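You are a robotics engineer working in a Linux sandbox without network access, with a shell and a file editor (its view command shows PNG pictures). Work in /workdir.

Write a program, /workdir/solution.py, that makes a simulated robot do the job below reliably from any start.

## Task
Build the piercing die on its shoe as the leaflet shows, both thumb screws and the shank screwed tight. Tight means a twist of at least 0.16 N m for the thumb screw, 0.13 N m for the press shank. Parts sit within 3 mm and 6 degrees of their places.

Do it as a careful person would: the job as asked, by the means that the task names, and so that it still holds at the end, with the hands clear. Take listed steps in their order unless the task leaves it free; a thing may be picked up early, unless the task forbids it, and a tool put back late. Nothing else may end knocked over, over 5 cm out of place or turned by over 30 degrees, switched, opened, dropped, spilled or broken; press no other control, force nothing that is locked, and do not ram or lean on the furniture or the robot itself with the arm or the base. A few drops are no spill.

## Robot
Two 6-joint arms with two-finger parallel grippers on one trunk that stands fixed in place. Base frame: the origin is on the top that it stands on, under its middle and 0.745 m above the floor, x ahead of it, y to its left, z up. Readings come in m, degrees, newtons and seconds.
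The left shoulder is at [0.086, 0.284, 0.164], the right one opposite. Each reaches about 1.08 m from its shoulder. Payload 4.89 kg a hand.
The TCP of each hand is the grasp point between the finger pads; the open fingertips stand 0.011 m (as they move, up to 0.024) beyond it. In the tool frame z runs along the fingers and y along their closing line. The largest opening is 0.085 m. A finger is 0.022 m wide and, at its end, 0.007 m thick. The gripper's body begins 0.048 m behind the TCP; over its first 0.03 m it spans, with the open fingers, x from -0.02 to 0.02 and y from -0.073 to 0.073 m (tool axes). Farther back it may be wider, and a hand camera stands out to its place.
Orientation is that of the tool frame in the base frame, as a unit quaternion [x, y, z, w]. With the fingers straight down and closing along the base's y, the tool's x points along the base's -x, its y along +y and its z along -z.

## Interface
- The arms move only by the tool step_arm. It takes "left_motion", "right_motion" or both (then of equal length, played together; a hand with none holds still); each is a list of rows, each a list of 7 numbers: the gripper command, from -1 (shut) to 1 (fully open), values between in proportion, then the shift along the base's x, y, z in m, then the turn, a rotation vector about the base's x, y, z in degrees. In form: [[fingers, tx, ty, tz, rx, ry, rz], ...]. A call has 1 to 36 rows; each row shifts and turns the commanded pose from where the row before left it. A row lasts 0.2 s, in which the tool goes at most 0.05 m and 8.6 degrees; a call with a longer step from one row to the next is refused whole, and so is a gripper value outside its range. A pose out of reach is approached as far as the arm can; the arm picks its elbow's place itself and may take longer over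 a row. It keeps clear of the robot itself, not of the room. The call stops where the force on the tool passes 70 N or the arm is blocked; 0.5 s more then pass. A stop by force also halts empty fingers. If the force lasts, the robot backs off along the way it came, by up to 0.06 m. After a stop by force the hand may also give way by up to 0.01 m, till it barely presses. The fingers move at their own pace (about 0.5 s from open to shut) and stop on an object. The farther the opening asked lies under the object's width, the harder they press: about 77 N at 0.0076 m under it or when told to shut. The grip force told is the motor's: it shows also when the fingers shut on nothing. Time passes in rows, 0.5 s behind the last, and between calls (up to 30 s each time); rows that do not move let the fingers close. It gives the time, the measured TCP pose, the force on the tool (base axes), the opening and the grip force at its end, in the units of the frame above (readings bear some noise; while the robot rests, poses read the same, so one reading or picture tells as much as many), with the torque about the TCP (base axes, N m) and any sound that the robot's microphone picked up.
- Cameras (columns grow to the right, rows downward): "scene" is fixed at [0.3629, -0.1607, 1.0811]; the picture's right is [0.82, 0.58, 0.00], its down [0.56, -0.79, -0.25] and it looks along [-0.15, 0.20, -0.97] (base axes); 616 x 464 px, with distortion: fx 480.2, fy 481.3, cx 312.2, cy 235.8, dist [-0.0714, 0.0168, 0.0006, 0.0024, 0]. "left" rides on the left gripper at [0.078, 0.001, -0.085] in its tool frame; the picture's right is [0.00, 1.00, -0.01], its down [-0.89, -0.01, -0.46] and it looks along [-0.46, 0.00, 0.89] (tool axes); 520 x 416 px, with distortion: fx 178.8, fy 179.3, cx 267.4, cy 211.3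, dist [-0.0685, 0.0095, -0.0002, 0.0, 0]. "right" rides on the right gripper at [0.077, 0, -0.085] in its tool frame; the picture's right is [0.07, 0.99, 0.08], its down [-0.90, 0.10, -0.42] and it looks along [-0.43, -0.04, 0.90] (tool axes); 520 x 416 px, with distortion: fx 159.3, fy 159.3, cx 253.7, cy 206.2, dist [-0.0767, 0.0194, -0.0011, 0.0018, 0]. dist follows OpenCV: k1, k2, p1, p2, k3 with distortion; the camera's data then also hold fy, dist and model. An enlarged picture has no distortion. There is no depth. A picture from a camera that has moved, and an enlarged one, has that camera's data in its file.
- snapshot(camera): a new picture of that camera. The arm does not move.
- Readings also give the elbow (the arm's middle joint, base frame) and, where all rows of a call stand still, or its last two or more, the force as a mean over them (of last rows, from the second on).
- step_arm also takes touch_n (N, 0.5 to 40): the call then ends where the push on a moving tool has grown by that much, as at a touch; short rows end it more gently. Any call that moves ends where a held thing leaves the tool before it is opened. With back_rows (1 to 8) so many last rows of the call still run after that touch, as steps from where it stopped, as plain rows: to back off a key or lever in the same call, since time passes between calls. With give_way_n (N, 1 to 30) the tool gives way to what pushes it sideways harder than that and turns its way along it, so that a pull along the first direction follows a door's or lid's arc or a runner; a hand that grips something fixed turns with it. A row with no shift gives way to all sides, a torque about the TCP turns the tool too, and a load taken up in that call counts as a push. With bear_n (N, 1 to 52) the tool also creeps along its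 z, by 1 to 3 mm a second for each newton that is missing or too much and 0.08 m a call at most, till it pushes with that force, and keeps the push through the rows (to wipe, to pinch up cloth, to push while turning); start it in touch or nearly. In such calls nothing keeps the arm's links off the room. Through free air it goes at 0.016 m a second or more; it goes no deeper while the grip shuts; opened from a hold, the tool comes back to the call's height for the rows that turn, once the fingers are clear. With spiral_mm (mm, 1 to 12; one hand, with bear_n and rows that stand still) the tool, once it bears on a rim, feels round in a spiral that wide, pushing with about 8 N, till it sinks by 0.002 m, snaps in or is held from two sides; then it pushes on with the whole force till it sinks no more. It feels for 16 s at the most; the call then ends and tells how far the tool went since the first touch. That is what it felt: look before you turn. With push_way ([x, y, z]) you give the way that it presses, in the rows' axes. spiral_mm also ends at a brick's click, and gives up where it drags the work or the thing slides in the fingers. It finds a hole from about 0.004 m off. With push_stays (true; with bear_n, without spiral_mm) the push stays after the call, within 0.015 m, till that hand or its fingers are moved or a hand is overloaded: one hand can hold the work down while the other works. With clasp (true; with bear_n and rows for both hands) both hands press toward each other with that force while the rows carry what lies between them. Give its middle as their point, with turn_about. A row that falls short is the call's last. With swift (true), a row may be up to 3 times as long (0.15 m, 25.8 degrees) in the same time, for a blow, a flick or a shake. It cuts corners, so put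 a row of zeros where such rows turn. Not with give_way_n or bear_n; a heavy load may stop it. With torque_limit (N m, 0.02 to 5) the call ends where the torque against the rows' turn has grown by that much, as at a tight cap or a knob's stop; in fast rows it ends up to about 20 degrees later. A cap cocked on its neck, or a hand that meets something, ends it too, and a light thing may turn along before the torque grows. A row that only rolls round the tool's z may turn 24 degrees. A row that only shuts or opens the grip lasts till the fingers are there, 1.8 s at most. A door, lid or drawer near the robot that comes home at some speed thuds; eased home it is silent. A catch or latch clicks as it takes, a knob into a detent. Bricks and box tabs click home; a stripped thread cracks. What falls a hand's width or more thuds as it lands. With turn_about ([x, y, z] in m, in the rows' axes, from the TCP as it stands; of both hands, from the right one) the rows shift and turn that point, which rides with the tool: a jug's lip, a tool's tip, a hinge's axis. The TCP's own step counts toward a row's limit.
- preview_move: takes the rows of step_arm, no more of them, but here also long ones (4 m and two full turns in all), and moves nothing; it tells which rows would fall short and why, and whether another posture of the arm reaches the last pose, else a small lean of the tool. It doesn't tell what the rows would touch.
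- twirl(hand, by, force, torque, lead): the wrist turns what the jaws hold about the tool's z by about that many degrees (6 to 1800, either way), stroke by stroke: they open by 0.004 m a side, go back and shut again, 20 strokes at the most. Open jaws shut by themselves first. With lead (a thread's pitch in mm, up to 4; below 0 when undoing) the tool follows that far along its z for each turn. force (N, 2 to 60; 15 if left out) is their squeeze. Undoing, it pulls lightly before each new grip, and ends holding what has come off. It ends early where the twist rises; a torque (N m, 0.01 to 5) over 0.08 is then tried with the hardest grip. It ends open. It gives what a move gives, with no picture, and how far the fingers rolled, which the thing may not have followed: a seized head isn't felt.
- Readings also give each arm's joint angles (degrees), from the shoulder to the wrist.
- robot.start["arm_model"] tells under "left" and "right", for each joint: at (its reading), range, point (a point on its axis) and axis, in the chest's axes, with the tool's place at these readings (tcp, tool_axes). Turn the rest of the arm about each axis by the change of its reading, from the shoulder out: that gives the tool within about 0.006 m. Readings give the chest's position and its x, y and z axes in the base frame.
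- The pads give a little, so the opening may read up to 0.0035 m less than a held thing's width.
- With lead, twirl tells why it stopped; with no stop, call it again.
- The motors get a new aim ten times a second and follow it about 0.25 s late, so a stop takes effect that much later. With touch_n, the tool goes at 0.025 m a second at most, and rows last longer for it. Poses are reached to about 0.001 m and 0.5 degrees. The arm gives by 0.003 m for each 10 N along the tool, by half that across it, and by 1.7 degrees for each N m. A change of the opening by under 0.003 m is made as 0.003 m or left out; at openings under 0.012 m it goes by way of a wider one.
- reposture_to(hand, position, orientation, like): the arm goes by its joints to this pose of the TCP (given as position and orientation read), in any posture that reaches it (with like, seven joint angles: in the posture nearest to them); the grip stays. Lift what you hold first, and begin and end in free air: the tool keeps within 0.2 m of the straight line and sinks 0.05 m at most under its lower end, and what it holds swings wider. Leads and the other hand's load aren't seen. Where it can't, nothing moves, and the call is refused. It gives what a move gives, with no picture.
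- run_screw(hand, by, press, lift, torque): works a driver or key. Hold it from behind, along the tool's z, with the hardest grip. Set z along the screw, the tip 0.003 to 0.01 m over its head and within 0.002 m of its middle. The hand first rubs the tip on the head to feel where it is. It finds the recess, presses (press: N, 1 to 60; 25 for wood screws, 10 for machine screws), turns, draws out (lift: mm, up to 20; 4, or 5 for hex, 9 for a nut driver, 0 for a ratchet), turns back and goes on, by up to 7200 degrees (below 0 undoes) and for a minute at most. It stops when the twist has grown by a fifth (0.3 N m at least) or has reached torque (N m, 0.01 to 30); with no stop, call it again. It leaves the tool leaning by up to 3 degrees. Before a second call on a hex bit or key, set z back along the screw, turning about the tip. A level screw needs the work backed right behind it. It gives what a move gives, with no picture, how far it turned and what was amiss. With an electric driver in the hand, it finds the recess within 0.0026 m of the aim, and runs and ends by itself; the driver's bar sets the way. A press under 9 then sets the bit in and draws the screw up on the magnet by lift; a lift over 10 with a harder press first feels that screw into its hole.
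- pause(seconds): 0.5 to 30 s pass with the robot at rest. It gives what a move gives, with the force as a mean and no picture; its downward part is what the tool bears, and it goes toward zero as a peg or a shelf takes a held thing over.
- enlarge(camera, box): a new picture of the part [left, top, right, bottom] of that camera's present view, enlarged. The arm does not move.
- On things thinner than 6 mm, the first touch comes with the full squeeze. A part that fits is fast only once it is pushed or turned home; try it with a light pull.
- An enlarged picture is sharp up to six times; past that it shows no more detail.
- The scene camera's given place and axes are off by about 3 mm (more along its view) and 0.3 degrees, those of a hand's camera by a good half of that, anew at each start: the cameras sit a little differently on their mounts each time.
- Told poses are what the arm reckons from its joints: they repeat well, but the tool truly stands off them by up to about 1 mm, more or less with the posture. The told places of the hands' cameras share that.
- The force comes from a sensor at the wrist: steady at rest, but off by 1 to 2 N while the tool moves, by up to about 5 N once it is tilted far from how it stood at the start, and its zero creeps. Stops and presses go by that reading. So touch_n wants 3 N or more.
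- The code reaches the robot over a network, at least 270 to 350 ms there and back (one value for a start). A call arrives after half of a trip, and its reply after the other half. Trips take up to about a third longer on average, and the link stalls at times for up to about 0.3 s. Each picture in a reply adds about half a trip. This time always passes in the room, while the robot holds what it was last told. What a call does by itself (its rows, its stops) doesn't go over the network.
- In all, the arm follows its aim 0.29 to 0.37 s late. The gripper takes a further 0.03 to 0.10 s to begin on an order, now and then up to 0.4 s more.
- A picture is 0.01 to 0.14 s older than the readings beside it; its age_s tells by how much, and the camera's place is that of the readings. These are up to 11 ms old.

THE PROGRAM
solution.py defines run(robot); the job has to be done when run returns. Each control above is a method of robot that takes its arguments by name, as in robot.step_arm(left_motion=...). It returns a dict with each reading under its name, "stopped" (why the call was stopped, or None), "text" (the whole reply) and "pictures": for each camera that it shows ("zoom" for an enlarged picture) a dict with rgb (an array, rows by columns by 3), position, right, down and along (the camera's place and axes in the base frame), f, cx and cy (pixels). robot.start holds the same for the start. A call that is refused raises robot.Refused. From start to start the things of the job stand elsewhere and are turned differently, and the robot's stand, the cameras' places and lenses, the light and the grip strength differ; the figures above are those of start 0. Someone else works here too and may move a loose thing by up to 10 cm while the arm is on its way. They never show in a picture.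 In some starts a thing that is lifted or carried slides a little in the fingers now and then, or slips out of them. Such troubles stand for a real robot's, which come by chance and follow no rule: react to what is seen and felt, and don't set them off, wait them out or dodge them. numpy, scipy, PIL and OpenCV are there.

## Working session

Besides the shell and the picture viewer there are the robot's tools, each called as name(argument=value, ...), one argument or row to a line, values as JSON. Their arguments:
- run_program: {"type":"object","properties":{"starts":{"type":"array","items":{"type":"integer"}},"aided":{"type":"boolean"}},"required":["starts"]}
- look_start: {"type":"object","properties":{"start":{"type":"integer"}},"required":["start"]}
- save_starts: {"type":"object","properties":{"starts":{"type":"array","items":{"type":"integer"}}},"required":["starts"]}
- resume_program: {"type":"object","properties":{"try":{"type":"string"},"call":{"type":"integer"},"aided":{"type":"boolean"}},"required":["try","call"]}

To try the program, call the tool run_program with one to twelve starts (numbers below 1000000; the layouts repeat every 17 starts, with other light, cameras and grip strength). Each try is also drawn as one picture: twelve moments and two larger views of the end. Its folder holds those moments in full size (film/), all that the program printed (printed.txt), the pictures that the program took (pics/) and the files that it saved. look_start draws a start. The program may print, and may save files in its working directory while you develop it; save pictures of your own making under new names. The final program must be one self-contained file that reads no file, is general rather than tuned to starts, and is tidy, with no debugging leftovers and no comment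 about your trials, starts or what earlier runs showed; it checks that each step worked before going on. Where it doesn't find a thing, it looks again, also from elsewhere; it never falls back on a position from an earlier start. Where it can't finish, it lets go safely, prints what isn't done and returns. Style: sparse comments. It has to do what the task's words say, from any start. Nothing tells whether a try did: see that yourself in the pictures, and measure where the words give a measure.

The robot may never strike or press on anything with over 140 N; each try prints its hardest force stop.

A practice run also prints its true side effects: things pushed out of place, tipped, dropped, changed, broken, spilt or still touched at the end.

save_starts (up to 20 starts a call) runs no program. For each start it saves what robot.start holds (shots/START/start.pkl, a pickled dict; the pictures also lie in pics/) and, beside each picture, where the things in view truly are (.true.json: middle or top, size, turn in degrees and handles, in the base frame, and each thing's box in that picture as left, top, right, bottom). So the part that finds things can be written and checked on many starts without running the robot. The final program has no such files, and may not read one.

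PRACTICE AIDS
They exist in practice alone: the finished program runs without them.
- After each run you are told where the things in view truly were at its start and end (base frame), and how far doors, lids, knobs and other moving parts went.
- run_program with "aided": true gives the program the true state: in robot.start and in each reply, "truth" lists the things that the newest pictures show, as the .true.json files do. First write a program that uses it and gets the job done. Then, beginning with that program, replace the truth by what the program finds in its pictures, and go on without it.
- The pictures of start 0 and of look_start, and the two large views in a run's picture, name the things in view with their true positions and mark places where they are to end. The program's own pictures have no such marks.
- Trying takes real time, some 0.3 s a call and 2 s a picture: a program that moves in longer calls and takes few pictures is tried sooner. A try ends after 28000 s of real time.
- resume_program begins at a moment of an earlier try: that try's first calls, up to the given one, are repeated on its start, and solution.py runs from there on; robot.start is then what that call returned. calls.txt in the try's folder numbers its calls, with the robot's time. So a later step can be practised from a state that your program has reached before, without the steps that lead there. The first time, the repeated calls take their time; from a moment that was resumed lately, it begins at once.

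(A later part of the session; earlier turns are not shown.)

```bash
cd /workdir && cat dev/src/d_arm.py dev/src/e_move.py
```

```text
# ---------------------------------------------------------------- arms

BASES = {"right": np.array([0.06, -0.42]), "left": np.array([0.06, 0.42])}
SHOULDER_Z, UPPER_ARM, FOREARM, WRIST, SIDE_OFFSET, HAND = 0.164, 0.427, 0.392, 0.1, 0.134, 0.242
DOWN = np.diag([-1.0, 1.0, -1.0])
WIDEST = 0.085
SQUEEZE = 0.009  # the opening asked lies this far under a part's width


def tip_reach(opening):
    """How far the fingertips stand beyond the TCP."""
    return 0.024 - 0.053 * (1 - np.sqrt(1 - (opening / 0.114 - 0.087) ** 2))


def hand_boxes(opening):
    """Fingers, body and (last) camera as boxes (low, high) in the tool frame."""
    tip, y = tip_reach(opening), opening / 2
    fingers = [((-0.011, y, tip - 0.012), (0.011, y + 0.008, tip)),
               ((-0.011, y, tip - 0.038), (0.011, y + 0.014, tip - 0.012)),
               ((-0.02, y + 0.004, -0.048), (0.02, y + 0.034, tip - 0.038))]
    mirrored = [((a[0], -b[1], a[2]), (b[0], -a[1], b[2])) for a, b in fingers]
    body = [((-0.02, -0.073, -0.08), (0.02, 0.073, -0.048)), ((-0.04, -0.045, -0.2), (0.04, 0.045, -0.07))]
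    return np.array(fingers + mirrored + body + [((0.04, -0.025, -0.13), (0.105, 0.025, -0.068))])


def box_corners(box):
    return np.array([[box[i][0], box[j][1], box[k][2]] for i in (0, 1) for j in (0, 1) for k in (0, 1)])


def tool_axes(pose):
    """A pose is [x, y, z, yaw, pitch]: fingers down, turned by yaw, then pitched about the closing line."""
    return turn(pose[3]) @ DOWN @ pitched(pose[4])


def hand_gap(pose, opening, points, load=None):
    """The least distance from the hand and the box of its load to the points; below 0 where they lie inside."""
    local = (points[np.linalg.norm(points[:, :2] - pose[:2], axis=1) < 0.17] - pose[:3]) @ tool_axes(pose)
    if not len(local):
        return 0.1
    boxes = hand_boxes(opening) if load is None else np.vstack([hand_boxes(opening), [load]])
    outside = np.maximum(boxes[:, 0] - local[:, None], local[:, None] - boxes[:, 1])
    return float((np.linalg.norm(np.maximum(outside, 0), axis=2) + np.minimum(outside.max(2), 0)).min())


def lowest(pose, boxes):
    return pose[2] + (boxes * tool_axes(pose)[2]).min(1).sum(1).min()


def side_gap(pose, opening, points):
    """The hand's distance from those points that reach up to it."""
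    return hand_gap(pose, opening, points[points[:, 2] > lowest(pose, hand_boxes(opening)) - 0.0005])


class Arm:
    def __init__(self, robot, name, readings):
        self.robot, self.name, self.readings = robot, name, readings
        self.base = BASES[name]
        self.side = 1 if name == "right" else -1
        self.asked = WIDEST
        self.held = None  # in the tool frame
        self.fix = np.zeros(6)
        self.tare = np.zeros(3)
        self.lens = robot.start["pictures"][name]
        self.eye = (self.lens["position"] - self.position) @ self.axes
        self.eye_axes = np.array([self.lens[k] for k in ("right", "down", "along")]) @ self.axes

    def reading(self, what):
        return np.array(self.readings[f"{self.name}_{what}"], float)

    @property
    def position(self):
        return self.reading("position")

    @property
    def axes(self):
        return Rotation.from_quat(self.reading("orientation")).as_matrix()

    @property
    def tool(self):
        return Thing(None, self.position, self.axes)

    @property
    def opening(self):
        return float(self.reading("opening"))

    @property
    def pose(self):
        joints, axes = self.reading("joint angles"), self.axes
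        rough = self.side * (joints[0] - joints[6])
        yaw = rough + wrap(np.degrees(np.arctan2(-axes[0, 1], axes[1, 1])) - rough)
        return np.r_[self.position, yaw, np.degrees(np.arcsin(axes[2, 0]))]

    def call(self, control, **arguments):
        reply = getattr(self.robot, control)(**arguments)
        self.readings.update({k: v for k, v in reply.items() if k.startswith(("left_", "right_"))})
        if self.held and self.opening < self.asked + SQUEEZE - 0.0045:
            name, self.held = self.held.kind.name, None
            raise Slipped(f"the {name} slipped out of the fingers")
        return reply

    # Polar poses are [bearing, distance, z, yaw, pitch] about the arm's base; bearings grow toward the other arm.
    def polar(self, pose):
        x, y = pose[:2] - self.base
        return np.r_[np.degrees(np.arctan2(self.side * y, x)), np.hypot(x, y), pose[2:]]

    def cartesian(self, polar):
        a = np.radians(polar[0])
        return np.r_[self.base + polar[1] * np.array([np.cos(a), self.side * np.sin(a)]), polar[2:]]

    def facing(self, swing, reach, z):
        """The pose with the first joint at `swing` and the last one centred."""
        bearing = swing + np.degrees(np.arctan2(SIDE_OFFSET, reach))
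        return self.cartesian([bearing, np.hypot(reach, SIDE_OFFSET), z, self.side * swing, 0])

    def posture(self, pose):
        """The wrist's reach, points along the upper arm and points along the wrist's links; None if out of reach."""
        along = tool_axes(pose)[:, 2]
        centre = pose[:3] - HAND * along
        bearing, distance, z = self.polar(centre)
        if distance <= SIDE_OFFSET:
            return None
        swing = bearing - np.degrees(np.arcsin(SIDE_OFFSET / distance))
        ahead, aside, _ = (turn(self.side * swing) * [1, self.side, 1]).T
        reach = np.sqrt(distance**2 - SIDE_OFFSET**2)
        wrist = np.array([reach, z - SHOULDER_Z]) - WRIST * unit(np.array([-along[2], along @ ahead]))
        span = np.linalg.norm(wrist)
        if not 0.12 < span < UPPER_ARM + FOREARM - 0.004:
            return None
        lean = np.arctan2(*wrist) - np.arccos((UPPER_ARM**2 + span**2 - FOREARM**2) / (2 * UPPER_ARM * span))
        shoulder = np.r_[self.base, SHOULDER_Z] + 0.14 * aside
        upper = UPPER_ARM * (np.sin(lean) * ahead + np.cos(lean) * UP)
        forearm_end = np.r_[self.base, SHOULDER_Z + wrist[1]] + wrist[0] * ahead
        joints = np.array([centre + 0.1 * along, centre, forearm_end + SIDE_OFFSET * aside, forearm_end])
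        return reach, np.linspace(shoulder, shoulder + upper, 9), np.vstack(np.linspace(joints[:-1], joints[1:], 3)[1:])

    def trace(self, waypoints):
        """Poses a row apart along arcs about the base."""
        poses = []
        for a, b in zip(waypoints, waypoints[1:]):
            a, b = self.polar(a), self.polar(b)
            d = np.abs(b - a)
            length = np.linalg.norm([np.radians(d[0]) * max(a[1], b[1]), d[1], d[2]])
            count = int(np.ceil(max(length / 0.04, d[0] / 8, np.hypot(d[3], d[4]) / 8) - 0.01))
            poses += [self.cartesian(a + (b - a) * (i + 1) / count) for i in range(count)]
        return poses or [waypoints[-1]]

    def row(self, shift=(0, 0, 0), spin=(0, 0, 0)):
        return [float(v) for v in (2 * np.clip(self.asked / WIDEST, 0, 1) - 1, *shift, *spin)]

    def rows(self, poses, split=True):
        rows, position, axes = [], self.position, self.axes
        for pose in poses:
            shift = pose[:3] - position
            spin = Rotation.from_matrix(tool_axes(pose) @ axes.T).as_rotvec(degrees=True)
            count = int(max(np.linalg.norm(shift) / 0.048, np.linalg.norm(spin) / 8.5)) + 1 if split else 1
            rows += [self.row(shift / count, spin / count)] * count
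            position, axes = pose[:3], tool_axes(pose)
        return rows

    def play(self, rows, **options):
        """Runs the rows; returns why they were stopped, or None."""
        for i in range(0, len(rows), 36):
            stopped = self.call("step_arm", **{f"{self.name}_motion": rows[i:i + 36]}, **options)["stopped"]
            if stopped:
                return stopped
        return None

    def can_follow(self, poses):
        chosen = np.unique(np.linspace(0, len(poses) - 1, 36).round().astype(int))
        rows = self.rows([poses[i] for i in chosen], split=False)
        return "fall short" not in self.robot.preview_move(**{f"{self.name}_motion": rows})["text"]

    def follow(self, poses):
        stopped = self.play(self.rows(poses) + [self.row()])
        if stopped or np.linalg.norm(self.position - poses[-1][:3]) > 0.005:
            raise Trouble(f"the {self.name} arm did not arrive ({stopped or 'it fell short'})")

    def settle(self, pose, point=(0, 0, 0.03)):
        """Trims the pose until this point of the tool frame stands where it should."""
        for _ in range(6):
            spin = Rotation.from_matrix(tool_axes(pose) @ self.axes.T).as_rotvec(degrees=True)
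            miss = pose[:3] - self.position + (tool_axes(pose) - self.axes) @ point
            if np.linalg.norm(miss) > 0.003 or np.abs(spin).max() > 0.5:
                self.follow(self.trace([self.pose, pose]))
            elif np.linalg.norm(miss * [1, 1, 0.4]) > 0.0005:
                self.play([self.row(0.7 * miss), self.row()])
            else:
                break
        self.tare = self.reading("force")

    def slide(self, rise, pace=0.005, **options):
        count = int(abs(rise) / pace) + 1
        return self.play([self.row(UP * rise / count)] * count, **options)

    def back_off(self, height):
        """Rises straight to this height, also where the arm has been bent by a push."""
        for _ in range(3):
            if height - self.position[2] > 0.0015:
                self.slide(height - self.position[2], 0.012)

    def bear(self, force, rows=6, **options):
        """Pushes down, and yields to what pushes the tool sideways."""
        aside = np.clip((self.reading("force") - self.tare) * [0.00015, 0.00015, 0], -0.002, 0.002) * (not options)
        self.play([self.row(aside / 2)] * 2 + [self.row()] * rows, bear_n=force, push_way=[0, 0, -1], **options)

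    def jaws(self, opening):
        self.asked, self.held = opening, None
        self.play([self.row()] * 2)

    def grip(self, width):
        """Shuts on a part; returns whether the fingers found its width."""
        self.jaws(width - SQUEEZE)
        return -0.004 < self.opening - width < 0.0015

    def look(self, points):
        """An enlarged picture of these points from the hand's camera."""
        lens, axes = self.lens, self.axes
        local = ((points - self.position) @ axes - self.eye) @ self.eye_axes.T
        local = np.column_stack([np.clip(local[:, :2] / np.maximum(local[:, 2:], 0.01), -1.5, 1.5), np.ones(len(local))])
        matrix = np.array([[lens["f"], 0, lens["cx"]], [0, lens.get("fy", lens["f"]), lens["cy"]], [0, 0, 1]])
        pixels = cv2.projectPoints(local, np.zeros(3), np.zeros(3), matrix, np.array(lens.get("dist", np.zeros(5)), float))[0][:, 0]
        size = np.array(lens["rgb"].shape[1::-1])
        low, high = np.clip(pixels.min(0), 0, size), np.clip(pixels.max(0), 0, size)
        half = size * np.clip(((high - low) / size).max(), 0.2, 1) / 2
        middle = np.clip((low + high) / 2, half, size - half)
        box = [int(round(v)) for v in (*(middle - half), *(middle + half))]
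        picture = self.robot.enlarge(camera=self.name, box=box)["pictures"]["zoom"]
        boxes = hand_boxes(self.opening)[:-1] + [[-0.0007], [0.0007]]
        hulls = [self.position + np.maximum(box_corners(b), [-1, -1, -0.085]) @ axes.T for b in boxes]
        return View(picture, self.fix, hulls)


def around(point, radius):
    return circle(point[0], point[1], radius, point[2], 12)[:, :3]


# ---------------------------------------------------------------- getting about

WALL_BEHIND_SHOE = 0.39  # as far back as an elbow's axis may go
FLASK = np.array([-0.55, 0.39])  # in the shoe's frame
LEAFLET_BOARD = np.array([(x, 0.27 + 0.4 * z, z) for x in np.arange(-0.25, 0.26, 0.02) for z in np.arange(0.04, 0.3, 0.02)])
POST_BEARING = 76  # beyond this bearing the camera post is in the way


def column(centre, radius, top):
    return np.vstack([circle(*centre, radius, z, 36)[:, :3] for z in np.arange(0, top, 0.02)])


ROBOT_BODY = np.vstack([column((0, 0), 0.056, 0.11), column((0, 0), 0.03, 0.5)] + [column(b, 0.068, 0.24) for b in BASES.values()])


class Mover:
    """Moves one arm at a time over the bench while the other stands folded upright."""

    def __init__(self, robot, bench):
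        readings = dict(robot.start)
        self.arms = [Arm(robot, name, readings) for name in ("right", "left")]
        self.bench = bench
        self.folded = {}

    @property
    def working(self):
        return min(self.arms, key=lambda arm: arm in self.folded)

    def other(self, arm):
        return self.arms[arm is self.arms[0]]

    def obstacles(self, without=None):
        return np.vstack([self.bench.skin(t) for t in self.bench.things() if t is not without] + [np.zeros((0, 3))])

    def fixtures(self):
        return np.vstack([ROBOT_BODY, self.bench.shoe.at(LEAFLET_BOARD)]) if self.bench.shoe else ROBOT_BODY

    def sweep_is_clear(self, arm, start, end):
        """Whether the low shoulder housing passes the tall parts between these angles of the first joint."""
        points = self.obstacles()
        for point in points[points[:, 2] > 0.094]:
            bearing, distance, _ = arm.polar(point)
            if distance < 0.215 and min(start, end) + 68 < bearing < max(start, end) + 112:
                return False
        return True

    def wrist_is_clear(self, arm, pose):
        """The wrist comes down among the parts only where the hand is pitched far."""
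        posture = abs(pose[4]) > 25 and arm.posture(pose)
        return not posture or cdist(posture[2], np.vstack([self.obstacles(), self.fixtures()])).min() > 0.07

    def arm_is_clear(self, arm, pose):
        posture = arm.posture(pose)
        if posture is None or posture[0] < 0.205 or not self.wrist_is_clear(arm, pose):
            return False
        upper, shoe = posture[1], self.bench.shoe
        if shoe is None:
            return upper[-1, 0] > -0.13
        local = shoe.local(upper)
        return local[-1, 1] < WALL_BEHIND_SHOE and np.linalg.norm(local[upper[:, 2] < 0.36, :2] - FLASK, axis=1).min() > 0.125

    def way_for(self, arm, xy):
        """The best angle of the other arm's first joint for work at xy, and the room that it leaves."""
        idle = self.other(arm)
        now = self.folded.get(idle, 20)
        options = [(swing, np.linalg.norm(idle.cartesian([swing + 90, 0.14]) - xy))
                   for swing in (now, 45, -160) if swing == now or self.sweep_is_clear(idle, now, swing)]
        return max(options, key=lambda option: min(option[1], 0.26))

    def fold(self, arm):
        if arm not in self.folded:
            self.travel(arm, arm.facing(20, 0.42, max(arm.position[2], 0.3)))
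            arm.follow(arm.trace([arm.pose, arm.facing(20, 0.38, 0.58), arm.facing(20, 0.16, 0.7)]))
            self.folded[arm] = 20

    def swing(self, arm, angle):
        if self.folded[arm] != angle:
            arm.follow(arm.trace([arm.pose, arm.facing(angle, 0.16, 0.7)]))
            self.folded[arm] = angle

    def bring_in(self, arm, xy):
        """Makes this arm the working one, with room at xy."""
        idle = self.other(arm)
        self.fold(idle)
        angle = self.way_for(arm, xy)[0]
        if angle != self.folded[idle] and np.linalg.norm(arm.position[:2] - idle.base) < 0.45:
            self.travel(arm, arm.facing(25, 0.42, 0.23))
        self.swing(idle, angle)
        if arm in self.folded:
            self.swing(arm, 20)
            arm.follow(arm.trace([arm.pose, arm.facing(20, 0.38, 0.58), arm.facing(25, 0.42, 0.3)]))
            del self.folded[arm]

    def routes(self, arm, start, goal):
        """Ways to the goal that rise, cross above the parts and around the post, and sink."""
        def gates(pose):
            bearing, distance = arm.polar(pose)[:2]
            if bearing < POST_BEARING + 3:
                return [pose]
            options = (0.33, 0.29, 0.38) if distance < 0.42 else (distance + 0.03, distance + 0.09, distance - 0.04)
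            return [pose] + [arm.cartesian([POST_BEARING, d, *pose[2:]]) for d in options]

        def gap(poses, z, points):
            return min(hand_gap(np.r_[p[:2], z, p[3:]], opening, points, load) for p in poses)

        def passes(poses, z):
            return gap(poses, z, points) > 0.015 and all(self.wrist_is_clear(arm, np.r_[p[:2], z, p[3:]]) for p in poses)

        bench, load, hang = self.bench, None, 0.025
        if arm.held:
            skin = bench.skin(arm.held)
            load, hang = (skin.min(0), skin.max(0)), -min((skin @ tool_axes(pose)[2]).min() for pose in (start, goal))
        opening, points, fixtures = max(arm.asked, arm.opening), self.obstacles(), self.fixtures()
        low = min(start[2], goal[2])
        margin = min(0.02, gap([start, goal], low, fixtures) - 0.002)
        if bench.shoe:
            low = max(low, bench.level + SPRING.height * bench.mm + 0.012 + hang)
        turning_room = [tuple(np.r_[0.24, 0, pose[2:]] for pose in (start, goal))]
        for first, last in [(a, b) for a in gates(start) for b in gates(goal)] + turning_room:
            flat = [start] + arm.trace([start, first, last, goal])
            z = next((z for z in np.arange(low, 0.36, 0.01) if passes(flat, z)), max(low, 0.36))
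            across = [np.r_[p[:2], max(p[2], z), p[3:]] for p in (start, first, last, goal)]
            poses = arm.trace([start] + across + [goal])
            if gap(flat, z, fixtures) > margin and all(self.arm_is_clear(arm, p) for p in poses):
                yield poses

    def travel(self, arm, goal):
        if not self.try_travel(arm, goal):
            raise Trouble(f"the {arm.name} arm has no clear way")

    def try_travel(self, arm, goal, *onward):
        """Goes to the goal if there is a way to it and on to the further poses."""
        for poses in self.routes(arm, arm.pose, goal):
            if len(poses) + len(onward) < 3 or arm.can_follow(poses + list(onward)):
                arm.follow(poses)
                return True
        return False

    def try_visit(self, arm, opening, goal, *onward):
        """The same with an empty hand, changing arms where need be."""
        if self.way_for(arm, goal[:2])[1] < 0.19 or not self.arm_is_clear(arm, goal):
            return False
        self.bring_in(arm, goal[:2])
        if opening > arm.opening + 0.003 and hand_gap(arm.pose, opening, self.obstacles()) < 0.008:
            arm.back_off(arm.position[2] + 0.08)
        arm.asked = opening
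        return self.try_travel(arm, goal, *onward)

    def yaws(self, arm, xy, given=None):
        """Tool yaws within the wrist's range at xy: any, or those along a given line."""
        bearing, distance, _ = arm.polar(np.r_[xy, 0])
        centre = arm.side * (bearing - np.degrees(np.arcsin(min(SIDE_OFFSET / distance, 1))))
        if given is None:
            return centre + np.arange(-150, 151, 10.0), centre
        offsets = wrap(given + np.array([0, 180]) - centre)
        return centre + offsets[np.abs(offsets) < 168], centre
```

```bash
cd /workdir && sed -n 1,330p dev/src/f_job.py
```

```text
# ---------------------------------------------------------------- the job


@dataclass(frozen=True)
class Seat:
    """Where a part ends, in drawing units in the shoe's frame."""

    kind: Kind
    x: float
    y: float
    top: float
    entry: float  # how far above this it meets its hole or pillar
    rest: float = 0  # how far above this it stays till it is pressed or screwed home
    drop: float = 0  # how far above this it is let go, where the fingers have no room


def both(kind, x, top, entry, **more):
    return [Seat(kind, side * x, 0, top, entry, **more) for side in (-1, 1)]


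PUNCH_PLATE_SEAT, TOP_PLATE_SEAT = Seat(PUNCH_PLATE, 0, 0, 74, 18), Seat(TOP_PLATE, 0, 0, 88, 10)
LEAFLET = [
    both(BUTTON, PUNCH_X, 12, 12, rest=9) + [Seat(PIN, x, y, 17.6, 12.4) for x, y in PIN_SEATS],
    both(PILLAR, PILLAR_X, 82, 26),
    both(RING, PILLAR_X, 18, 82, drop=5),
    [Seat(STRIPPER, 0, 0, 26, 64, drop=5)],
    both(SPRING, PILLAR_X, 64, 56),
    [PUNCH_PLATE_SEAT],
    both(PUNCH, PUNCH_X, 84, 52),
    [TOP_PLATE_SEAT],
    both(SCREW, SCREW_X, 108, 19.5, rest=5.5),
    [Seat(SHANK, 0, 0, 130, 8, rest=7)],
]
STEEPEST = 52  # the most that the hand is pitched
SEARCH_SPOTS = np.array([(0.25, 0), (0.25, 0.27), (0.25, -0.27), (0.03, 0.19), (0.03, -0.19)])


def raised(pose, rise):
    return pose + np.r_[0, 0, rise, 0, 0]


def hold_angle(up):
    """The pitch at which a held part stands upright; `up` is its axis in the tool frame. Held by its ends, it never does."""
    return 90 if abs(up[1]) > 0.7 else np.degrees(np.arctan2(up[0], -up[2]))


class Job:
    def __init__(self, robot):
        self.robot = robot
        self.bench = Bench()
        self.mover = Mover(robot, self.bench)
        self.shoe_for = {}
        self.deck = Thing(PUNCH_PLATE, np.zeros(3))  # how the uppermost plate lies in the shoe's frame
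        self.taken = None  # the held part as it stood
        self.lost_at = SEARCH_SPOTS[0]
        self.failed_grips = []
        self.fitted = {}
        self.tight = set()

    # ---- getting to know the bench

    def find_shoe(self, arm):
        bench = self.bench
        for y, yaw in ((0, 60), (0.13, 60), (-0.13, 20), (0, -20)):
            if self.mover.try_visit(arm, WIDEST, np.r_[(0.2, y, 0.22) + 0.05 * turn(yaw)[:, 0], yaw, 0]):
                view = arm.look(around((0.18, y, 0.02), 0.18))
                score, shoe, scale = bench.search([view], SHOE, 0.025, (0.08, y - 0.1), (0.3, y + 0.1), np.arange(66, 115, 1.5),
                                                  np.arange(0.92, 1.09, 0.02), tinted=False)[0]
                if score > 0.55:
                    bench.shoe, bench.mm = shoe, bench.mm * scale
                    return
        raise Trouble("the shoe was not found")

    def feel_shoe(self, arm):
        """The height of the shoe's top, by a light touch."""
        spot = self.bench.shoe.at(np.array([0, -36, 0]) * self.bench.mm)
        arm.asked = 0.0
        self.mover.travel(arm, np.r_[spot + UP * (tip_reach(0) + 0.018), arm.side * 90, 0])
        arm.jaws(0.0)
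        if not arm.slide(-0.04, 0.001, touch_n=4):
            raise Trouble("the shoe was not felt")
        height = arm.position[2] - tip_reach(0)
        arm.slide(0.03, 0.02)
        arm.asked = WIDEST
        return height

    def calibrate(self, arm):
        """Measures the shoe and this hand's camera mount together, from views all round."""
        bench = self.bench
        self.mover.bring_in(arm, bench.shoe.top[:2])
        height = self.feel_shoe(arm)
        guess = Thing(SHOE, np.r_[bench.shoe.top[:2], height], bench.shoe.axes)
        model, views, marks = top_edges(SHOE), [], []
        for yaw, aside, rise in ((90, 0.02, 0.09), (150, 0.07, 0.17), (210, 0.03, 0.11), (30, 0.07, 0.11), (-50, 0.04, 0.13)):
            yaw *= arm.side
            self.mover.travel(arm, np.r_[guess.top + turn(yaw) @ (aside, 0, rise), yaw, 0])
            view = arm.look(guess.at(corners(SHOE) * bench.mm * 1.2))
            score, shoe, scale = bench.search([view], SHOE, height, guess.top[:2] - 0.015, guess.top[:2] + 0.015,
                                              guess.yaw + np.arange(-2, 2.1), np.arange(0.94, 1.065, 0.012), tinted=False, step=0.001)[0]
            if score > 0.5:
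                def flat(p, _=None):
                    return placed(model, (p[0], p[1], height), turn(p[2]), p[3])

                p = fit([view], flat, [*shoe.top[:2], shoe.yaw, bench.mm * scale], [0.003, 0.003, 2, 2e-5])[0]
                views.append(view)
                marks.append(view.project(flat(p)[::8, :3]))
        if len(views) < 4:
            raise Trouble(f"the {arm.name} camera did not see the shoe well enough")

        def joint(p, view):
            view.correct(p[4:])
            return placed(model, (p[0], p[1], height), turn(p[2]), p[3])

        def misses(change):
            seen = [view.project(joint(start + change * spread, view)[::8, :3]) for view in views]
            return np.r_[(np.array(seen) - marks).ravel(), change]

        start = np.r_[guess.top[:2], guess.yaw, bench.mm, np.zeros(6)]
        spread = np.array([0.02, 0.02, 5, 5e-5] + [0.002] * 3 + [0.004] * 3)
        p = start + least_squares(misses, np.zeros(10)).x * spread
        p = fit(views, joint, p, spread, (0.001, 0.0006))[0]
        arm.fix, bench.mm = p[4:], p[3]
        bench.shoe = self.shoe_for[arm] = Thing(SHOE, np.r_[p[:2], height], turn(p[2]))
        face = bench.shoe.at(face_points(SHOE)[:, :3] * bench.mm)
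        bench.white = np.median(np.vstack([sample(v.log, v.project(face)[None])[0][v.sees(face)] for v in views]), axis=0)

    def look_over(self, arm, xy, views, turned=0):
        """Looks down on the bench about xy, from as nearly above it as the arm gets."""
        yaw = arm.side * (90 + turned)
        for short in (0, 0.05, 0.1, 0.16):
            stand = xy + short * unit((0.3, 0.1 * arm.side) - xy) + 0.03 * turn(yaw)[:2, 0]
            if self.mover.try_visit(arm, WIDEST, np.r_[stand, 0.23, yaw, 0]):
                views.append(arm.look(around((*xy, 0.02), 0.18)))
                self.bench.update(views, xy - 0.19, xy + 0.19)
                return

    def views_of(self, point, radius, rise):
        """Pictures of the place about a point from up to three sides, all by one hand."""
        mover, xy, views = self.mover, point[:2], []
        points, fixtures = mover.obstacles(), mover.fixtures()
        for arm in sorted(mover.arms, key=lambda arm: 0.25 * (arm in mover.folded) - arm.side * xy[1]):
            views, (yaws, centre) = [], mover.yaws(arm, xy)
            for short, yaw in product((0, 0.04, 0.08, 0.13), sorted(yaws[::3], key=lambda yaw: abs(yaw - centre))):
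                pose = np.r_[xy + short * unit((0.3, 0) - xy) + 0.025 * turn(yaw)[:2, 0], point[2] + rise, yaw, 0]
                while hand_gap(pose, WIDEST, points) < 0.02:
                    pose[2] += 0.01
                eye = pose[:3] + tool_axes(pose) @ arm.eye
                new = len(views) < 3 and all(np.linalg.norm((eye - view.place)[:2]) > 0.07 for view in views)
                if new and hand_gap(pose, WIDEST, fixtures) > 0.03 and mover.try_visit(arm, WIDEST, pose):
                    views.append(arm.look(around(point, radius)))
            if len(views) > 1:
                break
        return views

    def survey(self, arm, turned=0):
        """Looks over the middle of the bench and the other arm's half of it; a turned survey goes farther out."""
        views = []
        for x, y in [(0.27, 0.04), (0.27, 0.29)] + [(0.32, 0.5)] * bool(turned) + [(0.05, 0.21)]:
            self.look_over(arm, np.array([x, arm.side * y]), views, turned)

    def search_again(self):
        """Looks for missing parts from other places."""
        mover = self.mover
        for turned in (55, -45):
            for arm in (mover.working, mover.other(mover.working)):
                if self.bench.missing():
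                    self.survey(arm, turned)

    def take_stock(self):
        for arm in sorted(self.mover.arms, key=lambda arm: -arm.polar(arm.position)[0]):
            self.mover.fold(arm)
        self.find_shoe(self.mover.arms[0])
        for arm in self.mover.arms:
            self.calibrate(arm)
            self.survey(arm)
        self.search_again()

    # ---- lost parts

    def close_views(self, thing):
        return self.views_of(self.bench.middle(thing), max(thing.kind.length, thing.kind.height) * self.bench.mm / 2 + 0.025, 0.12)

    def look_closely(self, guess):
        views = self.close_views(guess)
        self.bench.blank_known(views)
        return self.bench.pin_down(views, guess) if views else None

    def look_for(self, kind, xy):
        """Looks about xy for a part that may lie anyhow, and checks the likeliest places from close by."""
        def weight(thing):
            return thing.trust * 0.8 ** bench.misses(thing)

        bench, checked, found = self.bench, [], []
        views = self.views_of(np.r_[xy, bench.level + 0.015], 0.16, 0.2)
        bench.update(views, xy - 0.19, xy + 0.19)
        if kind not in bench.missing() or not views:
            return
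        bench.blank_known(views)
        for guess in sorted(bench.find_fallen(views, kind, xy, 0.19), key=weight, reverse=True):
            worth_it = len(checked) < 3 and weight(guess) > max([0.2] + [weight(t) - 0.1 for t in found])
            if worth_it and all(bench.apart(guess, t) > 0.03 for t in checked):
                checked.append(guess)
                found += filter(None, [self.look_closely(guess)])
        bench.loose += sorted(found, key=weight)[-1:]

    def look_in_seat(self, seat):
        target = self.seat_for(self.mover.working, seat)
        views = self.close_views(target)
        if views and (thing := self.bench.trace(views, target, (0.0005, 0.0005, 0.003, 1, 1, 1))).trust > 0.55:
            self.bench.loose.append(thing)

    def restock(self, kind):
        """Looks for what is missing of a kind: where a part was lost, in its seats, then all over the bench."""
        searches = [partial(self.look_for, kind, self.lost_at)]
        searches += [partial(self.look_in_seat, s) for seats in LEAFLET for s in seats if s.kind is kind and s not in self.fitted]
        searches += [self.search_again]
        searches += [partial(self.look_for, kind, xy) for xy in sorted(SEARCH_SPOTS, key=lambda xy: np.linalg.norm(xy - self.lost_at))]
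        for search in searches:
            if kind in self.bench.missing():
                search()
        if not self.bench.stock(kind):
            raise Trouble(f"no {kind.name} was found")
        return self.bench.stock(kind)

    # ---- picking

    def as_gripped(self, thing, axes):
        """The thing and its width between the fingers; of two like ends, the one toward the hand counts as its top."""
        up = thing.axes[:, 2] @ axes
        if thing.lying and not thing.kind.stem and up[2] > 0:
            thing = self.bench.flipped(thing)
        return thing, (thing.kind.height if abs(up[1]) > 0.7 else thing.kind.width) * self.bench.mm

    def grip_pose(self, thing, yaw, pitch=0, spot=None):
        """The pose that takes a thing by its top or at a spot of it; a fallen one goes between the pads' lowest corners."""
        kind, mm = thing.kind, self.bench.mm
        axes = tool_axes([0, 0, 0, yaw, pitch])
        thing, width = self.as_gripped(thing, axes)
        if thing.tilt < 45:
            depth = (min(kind.grip, kind.height - 1.7) if thing.fallen else kind.grip) * mm / 2
            point, up = thing.at(np.multiply(spot or 0, mm) - UP * depth), thing.axes[:, 2] @ axes
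            aside, overlap = 0, (depth - 0.011 * abs(up[0])) / -up[2]
        else:
            point = thing.at(np.multiply(spot or -UP * min(kind.grip, sections(kind)[0][2]) / 2, mm))
            overlap = min((point[2] - self.bench.skin(thing)[:, 2].min() - 0.0012) / np.abs(axes[2]).sum(), 0.008)
            aside = np.sign(pitch) * (overlap - 0.011)
        return np.r_[point - axes @ (aside, 0, tip_reach(width) - overlap), yaw, pitch]

    def grip_poses(self, arm, thing):
        kind, xy = thing.kind, thing.top[:2]
        yaws = self.mover.yaws(arm, xy, thing.yaw if kind.length or 10 < thing.tilt < 170 else None)[0]
        pitches = (0, -10, 10, -20, 20) if thing.tilt < 45 else (0, -20, 20, 30, 40, 45)
        spots = [None] + [(0, 0, -kind.height / 2)] * (thing.lying and kind is PILLAR)
        spots += [(-28, 0, 0), (28, 0, 0)] * (thing.fallen and kind.length > 0)
        options = list(product(yaws, pitches, spots))
        if thing.lying and kind is not PILLAR:  # by its ends, for where it lies against something
            options += product(self.mover.yaws(arm, xy, thing.yaw + 90)[0], [0], [(0, y, -kind.height / 2) for y in (0, -7, 7)])
        return [self.grip_pose(thing, *option) for option in options]

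    def grasps(self, thing):
        """Ways to take the thing, as (cost, arm, pose, opening)."""
        mover, xy = self.mover, thing.top[:2]
        points, fixtures = mover.obstacles(thing), mover.fixtures()
        for arm in (arm for arm in mover.arms if mover.way_for(arm, xy)[1] >= 0.19):
            for pose in self.grip_poses(arm, thing):
                gripped, width = self.as_gripped(thing, tool_axes(pose))
                hold, opening = abs(hold_angle(gripped.axes[:, 2] @ tool_axes(pose))), width + (0.008 if thing.lying else 0.012)
                if hold > (25 if thing.tilt < 45 else 140):
                    continue
                if not all(mover.arm_is_clear(arm, raised(pose, rise)) for rise in (0, 0.04 + thing.kind.height * self.bench.mm)):
                    continue
                gap = min(side_gap(raised(pose, rise), opening, points) for rise in (0.002 * thing.fallen, 0.02))
                room = min(hand_gap(raised(pose, rise), opening, fixtures) for rise in (0, 0.06))
                failures = sum((np.abs(pose - failed) < (0.01, 0.01, 0.01, 25, 15)).all() for failed in self.failed_grips)
                if gap > 0.0005 and room > 0:
                    yield (np.hypot(pose[4], hold) / 7 + 5 * (hold > STEEPEST) + 5 * failures + 1.5 * (arm in mover.folded)
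                           + abs(pose[3] - mover.yaws(arm, xy)[1]) / 300 + 6 * ramp(gap, 0.012, 0) ** 2
                           + 5 * ramp(room, 0.045, 0) ** 2), arm, pose, opening

    def hover_over(self, things):
        """Brings a hand above one of the things, first any that may be in the way; returns it, the arm and the grip pose."""
        def order(option):
            cost, *_, thing = option
            return not (thing.fallen or self.bench.covers(self.bench.shoe, thing.top[:2])), cost

        tries = Counter()
        for _, arm, pose, opening, thing in sorted(((*grasp, thing) for thing in things for grasp in self.grasps(thing)), key=order):
            key = thing, arm, pose[3] // 60, pose[4]
            tries[key] += 1
            if tries[key] < 3 and self.mover.try_visit(arm, opening, raised(pose, thing.kind.grip * self.bench.mm + 0.025), pose):
                return thing, arm, pose
        raise Trouble(f"no hand can get at the {things[0].kind.name}")

    def look_at(self, arm, thing, margin=0.012):
        kind, mm = thing.kind, self.bench.mm
        if kind.length:
            return arm.look(thing.at(corners(kind) * mm + np.sign(corners(kind)) * margin))
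        ends = [thing.top, thing.at(-UP * kind.height * mm * thing.lying)]
        return arm.look(np.vstack([around(end, kind.width * mm / 2 + margin) for end in ends]))

    def close_on(self, arm, thing, pose):
        """Goes down on the thing and grips it; where that fails, lets go and rises."""
        hover, opening = arm.position[2], arm.asked
        thing, width = self.as_gripped(thing, tool_axes(pose))
        arm.settle(raised(pose, thing.kind.grip * self.bench.mm + 0.008))
        if arm.slide(pose[2] - arm.position[2], 0.003, touch_n=6):
            if arm.position[2] > pose[2] + 0.004:
                arm.back_off(hover)
                return False
            arm.slide(0.0015 if thing.fallen else 0.0025)
        if not arm.grip(width):
            arm.jaws(opening)
            arm.back_off(hover)
            return False
        up, top = thing.axes[:, 2] @ arm.axes, arm.tool.local(thing.top)
        if abs(up[1]) > 0.7:
            up, side = unit(up * [0, 1, 0]), UP
        else:
            up, side, top = unit(up * [1, 0, 1]), (0, 1, 0), top * [1, 0, 1]
        arm.held, self.taken = Thing(thing.kind, top, np.column_stack([np.cross(side, up), side, up])), thing
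        return True

    def pick(self, kind):
        """Takes up a part of this kind so that it can be held upright; returns the arm that holds it."""
        bench = self.bench
        for _ in range(8):
            thing, arm, pose = self.hover_over(self.restock(kind))
            view = self.look_at(arm, thing, 0.035)
            found = bench.find_again(view, thing)
            if found and not thing.fallen and bench.notice(view, found.top[:2], 0.05):
```

```bash
cd /workdir && sed -n 331,610p dev/src/f_job.py
```

```text
                continue
            bench.loose.remove(thing)
            self.lost_at = thing.top[:2]
            if found and self.close_on(arm, found, np.r_[found.at(thing.local(pose[:3])), pose[3] + wrap(found.yaw - thing.yaw), pose[4]]):
                arm.slide(0.035, 0.006)
                if abs(hold_angle(arm.held.axes[:, 2])) < STEEPEST + 2:
                    return arm
                self.set_down(arm)
            else:
                bench.missed.append(thing)
                self.failed_grips += [pose] * bool(found)
                if not thing.fallen:
                    self.look_over(arm, thing.top[:2], [])
        raise Trouble(f"no {kind.name} could be picked up")

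    # ---- placing

    def seat_for(self, arm, seat):
        shoe = self.shoe_for[arm]
        place = self.deck.at(np.array([seat.x, seat.y, seat.top]) * self.bench.mm)
        return Thing(seat.kind, shoe.at(place), shoe.axes @ self.deck.axes)

    def holding_pose(self, held, top, yaw):
        pose = np.r_[top, yaw, hold_angle(held.axes[:, 2])]
        pose[:3] -= tool_axes(pose) @ held.top
        return pose

    def go_above(self, arm, target, pose_at, opening, rise, toll=lambda yaw: 0):
        """Goes `rise` above the pose at the target whose yaw leaves the hand most room; returns that yaw."""
        mover, options = self.mover, []
        yaws, centre = mover.yaws(arm, target.top[:2], target.yaw if target.kind.length else None)
        points, fixtures = mover.obstacles(), mover.fixtures()
        points = points[np.linalg.norm(points[:, :2] - target.top[:2], axis=1) > 0.01]
        for yaw in yaws:
            pose = pose_at(yaw)
            gap, room = (side_gap(pose, opening, p) for p in (points, fixtures))
            if mover.arm_is_clear(arm, pose) and (abs(pose[4]) < 25 or min(gap, room) > 0):
                options.append((6 * ramp(gap, 0.015, -0.005) ** 2 + 6 * ramp(room, 0.03, -0.01) ** 2
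                                + abs(yaw - centre) / 300 + abs(yaw - arm.pose[3]) / 600 + toll(yaw), yaw))
        for _, yaw in sorted(options):
            if mover.try_travel(arm, raised(pose_at(yaw), rise), pose_at(yaw)):
                return yaw
        raise Trouble(f"the {arm.name} arm does not get to the {target.kind.name}'s place")

    def set_down(self, arm):
        """Puts a fallen part on a free spot of the bench for a better grip, on its side unless it was upright."""
        bench, held, points = self.bench, arm.held, self.mover.obstacles()
        spots = bench.shoe.at([(x, y, 0) for x in np.arange(-0.16, 0.17, 0.02) for y in (-0.11, -0.13, -0.15)])[:, :2]
        xy = spots[cdist(spots, points[:, :2]).min(1).argmax()]
        hold, opening = hold_angle(held.axes[:, 2]), min(arm.opening + 0.01, WIDEST)
        pitch = max(hold - np.copysign(90, hold) * (self.taken.tilt > 45), -25)

        def laid(yaw):
            axes = tool_axes([0, 0, 0, yaw, pitch])
            thing = Thing(held.kind, axes @ held.top, axes @ held.axes, fallen=True)
            shift = np.r_[xy - bench.middle(thing)[:2], bench.level - bench.skin(thing)[:, 2].min()]
            return np.r_[shift, yaw, pitch], squared(replace(thing, top=thing.top + shift))

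        def toll(yaw):
            thing = laid(yaw)[1]
            return min((grasp[0] for grasp in self.grasps(thing)), default=30) / 3 if thing.lying else 0

        target = Thing(held.kind, np.r_[xy, bench.level], bench.shoe.axes)
        pose, thing = laid(self.go_above(arm, target, lambda yaw: laid(yaw)[0], opening, 0.04, toll))
        arm.slide(-0.045, 0.002, touch_n=5)
        arm.slide(0.001)
        arm.jaws(opening)
        arm.back_off(pose[2] + 0.06)
        self.lost_at = xy
        bench.loose += filter(None, [self.look_closely(thing)])

    def check_grip(self, arm, doubt):
        skin = arm.tool.at(self.bench.skin(arm.held))
        view = arm.look(skin + 0.014 * unit(skin - skin.mean(0)))
        arm.held = self.bench.find_held(view, arm.tool, arm.held, doubt)

    def stand_off(self, held, seat, target):
        """How far above its place a held part is let go."""
        fingertips = lowest(self.holding_pose(held, target.top, 0), hand_boxes(seat.kind.width * self.bench.mm)[:1])
        return max((seat.rest + seat.drop) * self.bench.mm, self.bench.floor(target.top[:2]) + 0.0015 - fingertips)

    def insert(self, arm, seat, target):
        """Feels the held part into its seat and lets go; returns how far above its place it was then."""
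        kind, mm = seat.kind, self.bench.mm
        entry, rest, release = seat.entry * mm, self.stand_off(arm.held, seat, target), kind.width * mm + 0.008
        yaw = self.go_above(arm, target, lambda y: self.holding_pose(arm.held, target.top + UP * rest, y), release, entry + 0.028)
        for doubt in (0.15, 0.05, -1):
            self.check_grip(arm, doubt)
            home, rest = self.holding_pose(arm.held, target.top, yaw), self.stand_off(arm.held, seat, target)
            beyond = 0.005 * (rest < seat.rest * mm + 0.001)
            arm.settle(raised(home, entry + 0.007), arm.held.at(-UP * kind.height * mm))
            for spiral in (0, 0, 3, 6):
                arm.slide(home[2] + rest - beyond - arm.position[2], 0.002, touch_n=7)
                if arm.position[2] - home[2] > rest + 0.0012:
                    arm.bear(12, **({"spiral_mm": spiral} if spiral else {}))
                left = arm.position[2] - home[2]
                if left < rest + 0.0012 or (spiral and left < max(rest + 0.002, min(entry - 0.005, 0.005))):
                    arm.jaws(release)
                    arm.back_off(home[2] + rest + 0.025 + max(kind.grip * mm, entry * (kind in (RING, SPRING, STRIPPER))))
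                    return left
            arm.back_off(home[2] + entry + 0.028)
        raise Trouble(f"the {kind.name} does not go into its place")

    def touch_top(self, arm, target, force=0):
        """Sets the shut fingertips on a built-in part, pressing it if it stands high; returns how high it stands."""
        def pose_at(yaw):
            return np.r_[target.top + UP * tip_reach(0), yaw, 0]

        arm.asked = 0.0
        pose = pose_at(self.go_above(arm, target, pose_at, 0.0, 0.03))
        arm.settle(raised(pose, 0.022))
        arm.slide(-0.028, 0.0015, touch_n=5)
        for _ in range(4):
            if force and arm.position[2] - pose[2] > 0.0005:
                arm.bear(force, 10)
        height = arm.position[2] - pose[2]
        arm.back_off(pose[2] + 0.03)
        return height

    def view_deck(self):
        """Measures how the uppermost plate lies, since the pillars have play; returns whether it was seen."""
        bench, arm = self.bench, self.mover.working
        shoe = self.shoe_for[arm]
        plate = self.seat_for(arm, TOP_PLATE_SEAT if TOP_PLATE_SEAT in self.fitted else PUNCH_PLATE_SEAT)
        height = max(t.top[2] for t in bench.built) + 0.04
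        for yaw in shoe.yaw - 90 + arm.side * np.array([0, 40]):
            if self.mover.try_visit(arm, WIDEST, np.r_[plate.top[:2] + 0.07 * turn(yaw)[:2, 0], height, yaw, 0]):
                found = bench.find_built(self.look_at(arm, plate), plate)
                if found:
                    self.deck = Thing(plate.kind, shoe.local(found.top) * [1, 1, 0], shoe.axes.T @ found.axes)
                    return True
        return False

    def fit_part(self, seat):
        """Builds a part in and makes sure that it sits; one that stands high counts as loose again."""
        bench, kind = self.bench, seat.kind
        stock = self.restock(kind)
        if PUNCH_PLATE_SEAT in self.fitted:
            self.view_deck()
        arm, left = self.mover.working, seat.entry * bench.mm
        target = self.seat_for(arm, seat)
        fell_in = [t for t in stock if t.fallen and t.tilt < 6 and (np.abs(t.top - target.top) < (0.003, 0.003, left)).all()]
        if fell_in:
            bench.loose.remove(fell_in[0])
        else:
            arm = self.pick(kind)
            target = self.seat_for(arm, seat)
            left = self.insert(arm, seat, target)
        bench.loose.append(target)
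        threaded = kind in (RING, SPRING) or kind.twist
        if not threaded and not (left < 0.0015 and kind is not BUTTON and bench.find_near([self.look_at(arm, target)], target, 0.0025)):
            height = self.touch_top(arm, target, kind.push)
            if abs(height) > 0.002:
                target.top[2] += height
                raise Trouble(f"the {kind.name} does not sit in its place")
        bench.loose.remove(target)
        bench.built.append(target)
        self.fitted[seat] = target

    # ---- screwing

    def turn_in(self, seat, degrees):
        """Turns a set-in part by about so much, or till it is tight; returns whether it is."""
        kind, mover, mm = seat.kind, self.mover, self.bench.mm
        if seat not in self.fitted:
            self.fit_part(seat)
        self.view_deck()
        arm = mover.working
        target, opening = self.seat_for(arm, seat), kind.width * mm + 0.009
        rise = self.touch_top(arm, target)
        if not -0.003 < rise < seat.rest * mm + 0.006:
            self.bench.built.remove(self.fitted.pop(seat))
            self.bench.loose.append(Thing(kind, target.top + UP * rise))
            raise Trouble(f"the {kind.name} does not stand in its thread")
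        yaws = mover.yaws(arm, target.top[:2])[0]
        clear = yaws[[hand_gap(self.grip_pose(target, yaw), opening, mover.fixtures()) > 0.025 for yaw in yaws]]
        sweep = max(np.split(clear, np.flatnonzero(np.diff(clear) > 15) + 1), key=len)[-25:][::np.sign(degrees)]
        home, stroke, stops = self.grip_pose(target, sweep[-1]), float(sweep[-1] - sweep[0]), 0
        torque = kind.twist + 0.14 if degrees > 0 else 0.8
        arm.asked = opening
        mover.travel(arm, raised(home, rise + kind.grip * mm + 0.02))
        arm.settle(raised(home, rise + kind.grip * mm + 0.008))
        if not arm.slide(home[2] + rise - arm.position[2], 0.004, touch_n=6):
            for _ in range(int(degrees / stroke) + 1):
                reply = arm.call("twirl", hand=arm.name, by=stroke, force=15, torque=torque, lead=float(np.copysign(1.5, stroke)))
                stops = stops + 1 if "torque asked" in reply["text"] else 0
                if stops == 2:
                    break
                rise = np.clip(arm.position[2] - home[2], 0, rise + 0.002 * (degrees < 0))
                arm.settle(raised(home, rise))
        arm.jaws(opening)
        arm.back_off(home[2] + rise + kind.grip * mm + 0.025)
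        return stops == 2

    def tighten(self, seat):
        """Screws a part down; one that jams above the plate is undone for another try."""
        if not self.turn_in(seat, 3200):
            raise Trouble(f"the {seat.kind.name} does not get tight")
        arm = self.mover.working
        if abs(self.touch_top(arm, self.seat_for(arm, seat))) > 0.002:
            self.turn_in(seat, -900)
            raise Trouble(f"the {seat.kind.name} jams in its thread")
        self.tight.add(seat)

    def centre_deck(self):
        """Sets the finished stack upright within the play of its pillars."""
        arm, mm = self.mover.working, self.bench.mm
        ends = np.array([(-PILLAR_X, 0, 0), (PILLAR_X, 0, 0)]) * mm
        for _ in range(4):
            if not self.view_deck() or np.linalg.norm(self.deck.at(ends) - ends, axis=1).max() < 0.0013:
                break
            plate, shoe = self.seat_for(arm, TOP_PLATE_SEAT), self.shoe_for[arm]
            opening = arm.asked = TOP_PLATE.width * mm + 0.012
            yaw = self.go_above(arm, plate, lambda y: self.grip_pose(plate, y), opening, 0.075)
            height = arm.position[2]
            if self.close_on(arm, plate, self.grip_pose(plate, yaw)):
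                goal = self.holding_pose(arm.held, shoe.top, yaw + wrap(shoe.yaw - plate.yaw))
                arm.held = None
                arm.play(arm.rows([np.r_[goal[:2], arm.position[2], goal[3], 0]]) + [arm.row()])
                arm.jaws(opening)
                arm.back_off(height)

    # ---- the whole

    def clear_up(self):
        """Puts a held part back where it was taken, and lifts the open hand clear."""
        arm = self.mover.working
        self.lost_at = arm.position[:2]
        with suppress(Trouble):
            if arm.held and self.taken.fallen:
                self.set_down(arm)
            elif arm.held:
                self.insert(arm, Seat(self.taken.kind, 0, 0, 0, entry=15), self.taken)
                self.bench.loose.append(self.taken)
        if arm.held:
            arm.slide(self.bench.level - arm.position[2], 0.004, touch_n=7)
        if arm not in self.mover.folded:
            arm.jaws(min(arm.opening + 0.008, WIDEST))
            arm.back_off(0.2)

    def persist(self, step, *arguments):
        for tries_left in (3, 2, 1, 0):
            try:
                return step(*arguments)
            except (Trouble, self.robot.Refused) as trouble:
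                self.clear_up()
                if not tries_left:
                    raise
                print(f"Trying again: {trouble}.")

    def build(self):
        self.persist(self.take_stock)
        for seats in LEAFLET:
            for seat in seats:
                self.persist(self.fit_part, seat)
            if seats[0].kind.twist:
                for seat in seats[1:]:  # every thread is started before the first clamps the plate
                    self.persist(self.turn_in, seat, 600)
                for seat in seats:
                    self.persist(self.tighten, seat)
        self.persist(self.centre_deck)

    def undone(self):
        seats = [s for seats in LEAFLET for s in seats if s not in (self.tight if s.kind.twist else self.fitted)]
        return ", ".join(f"{count} x {name}" for name, count in Counter(s.kind.name for s in seats).items())


def run(robot):
    job = Job(robot)
    try:
        job.build()
    except (Trouble, robot.Refused) as trouble:
        print(f"Stopped: {trouble}.")
    print(f"Not done: {job.undone()}." if job.undone() else "The die is built and screwed tight.")
    with suppress(Trouble, robot.Refused):
        job.clear_up()
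        job.mover.fold(job.mover.working)
```

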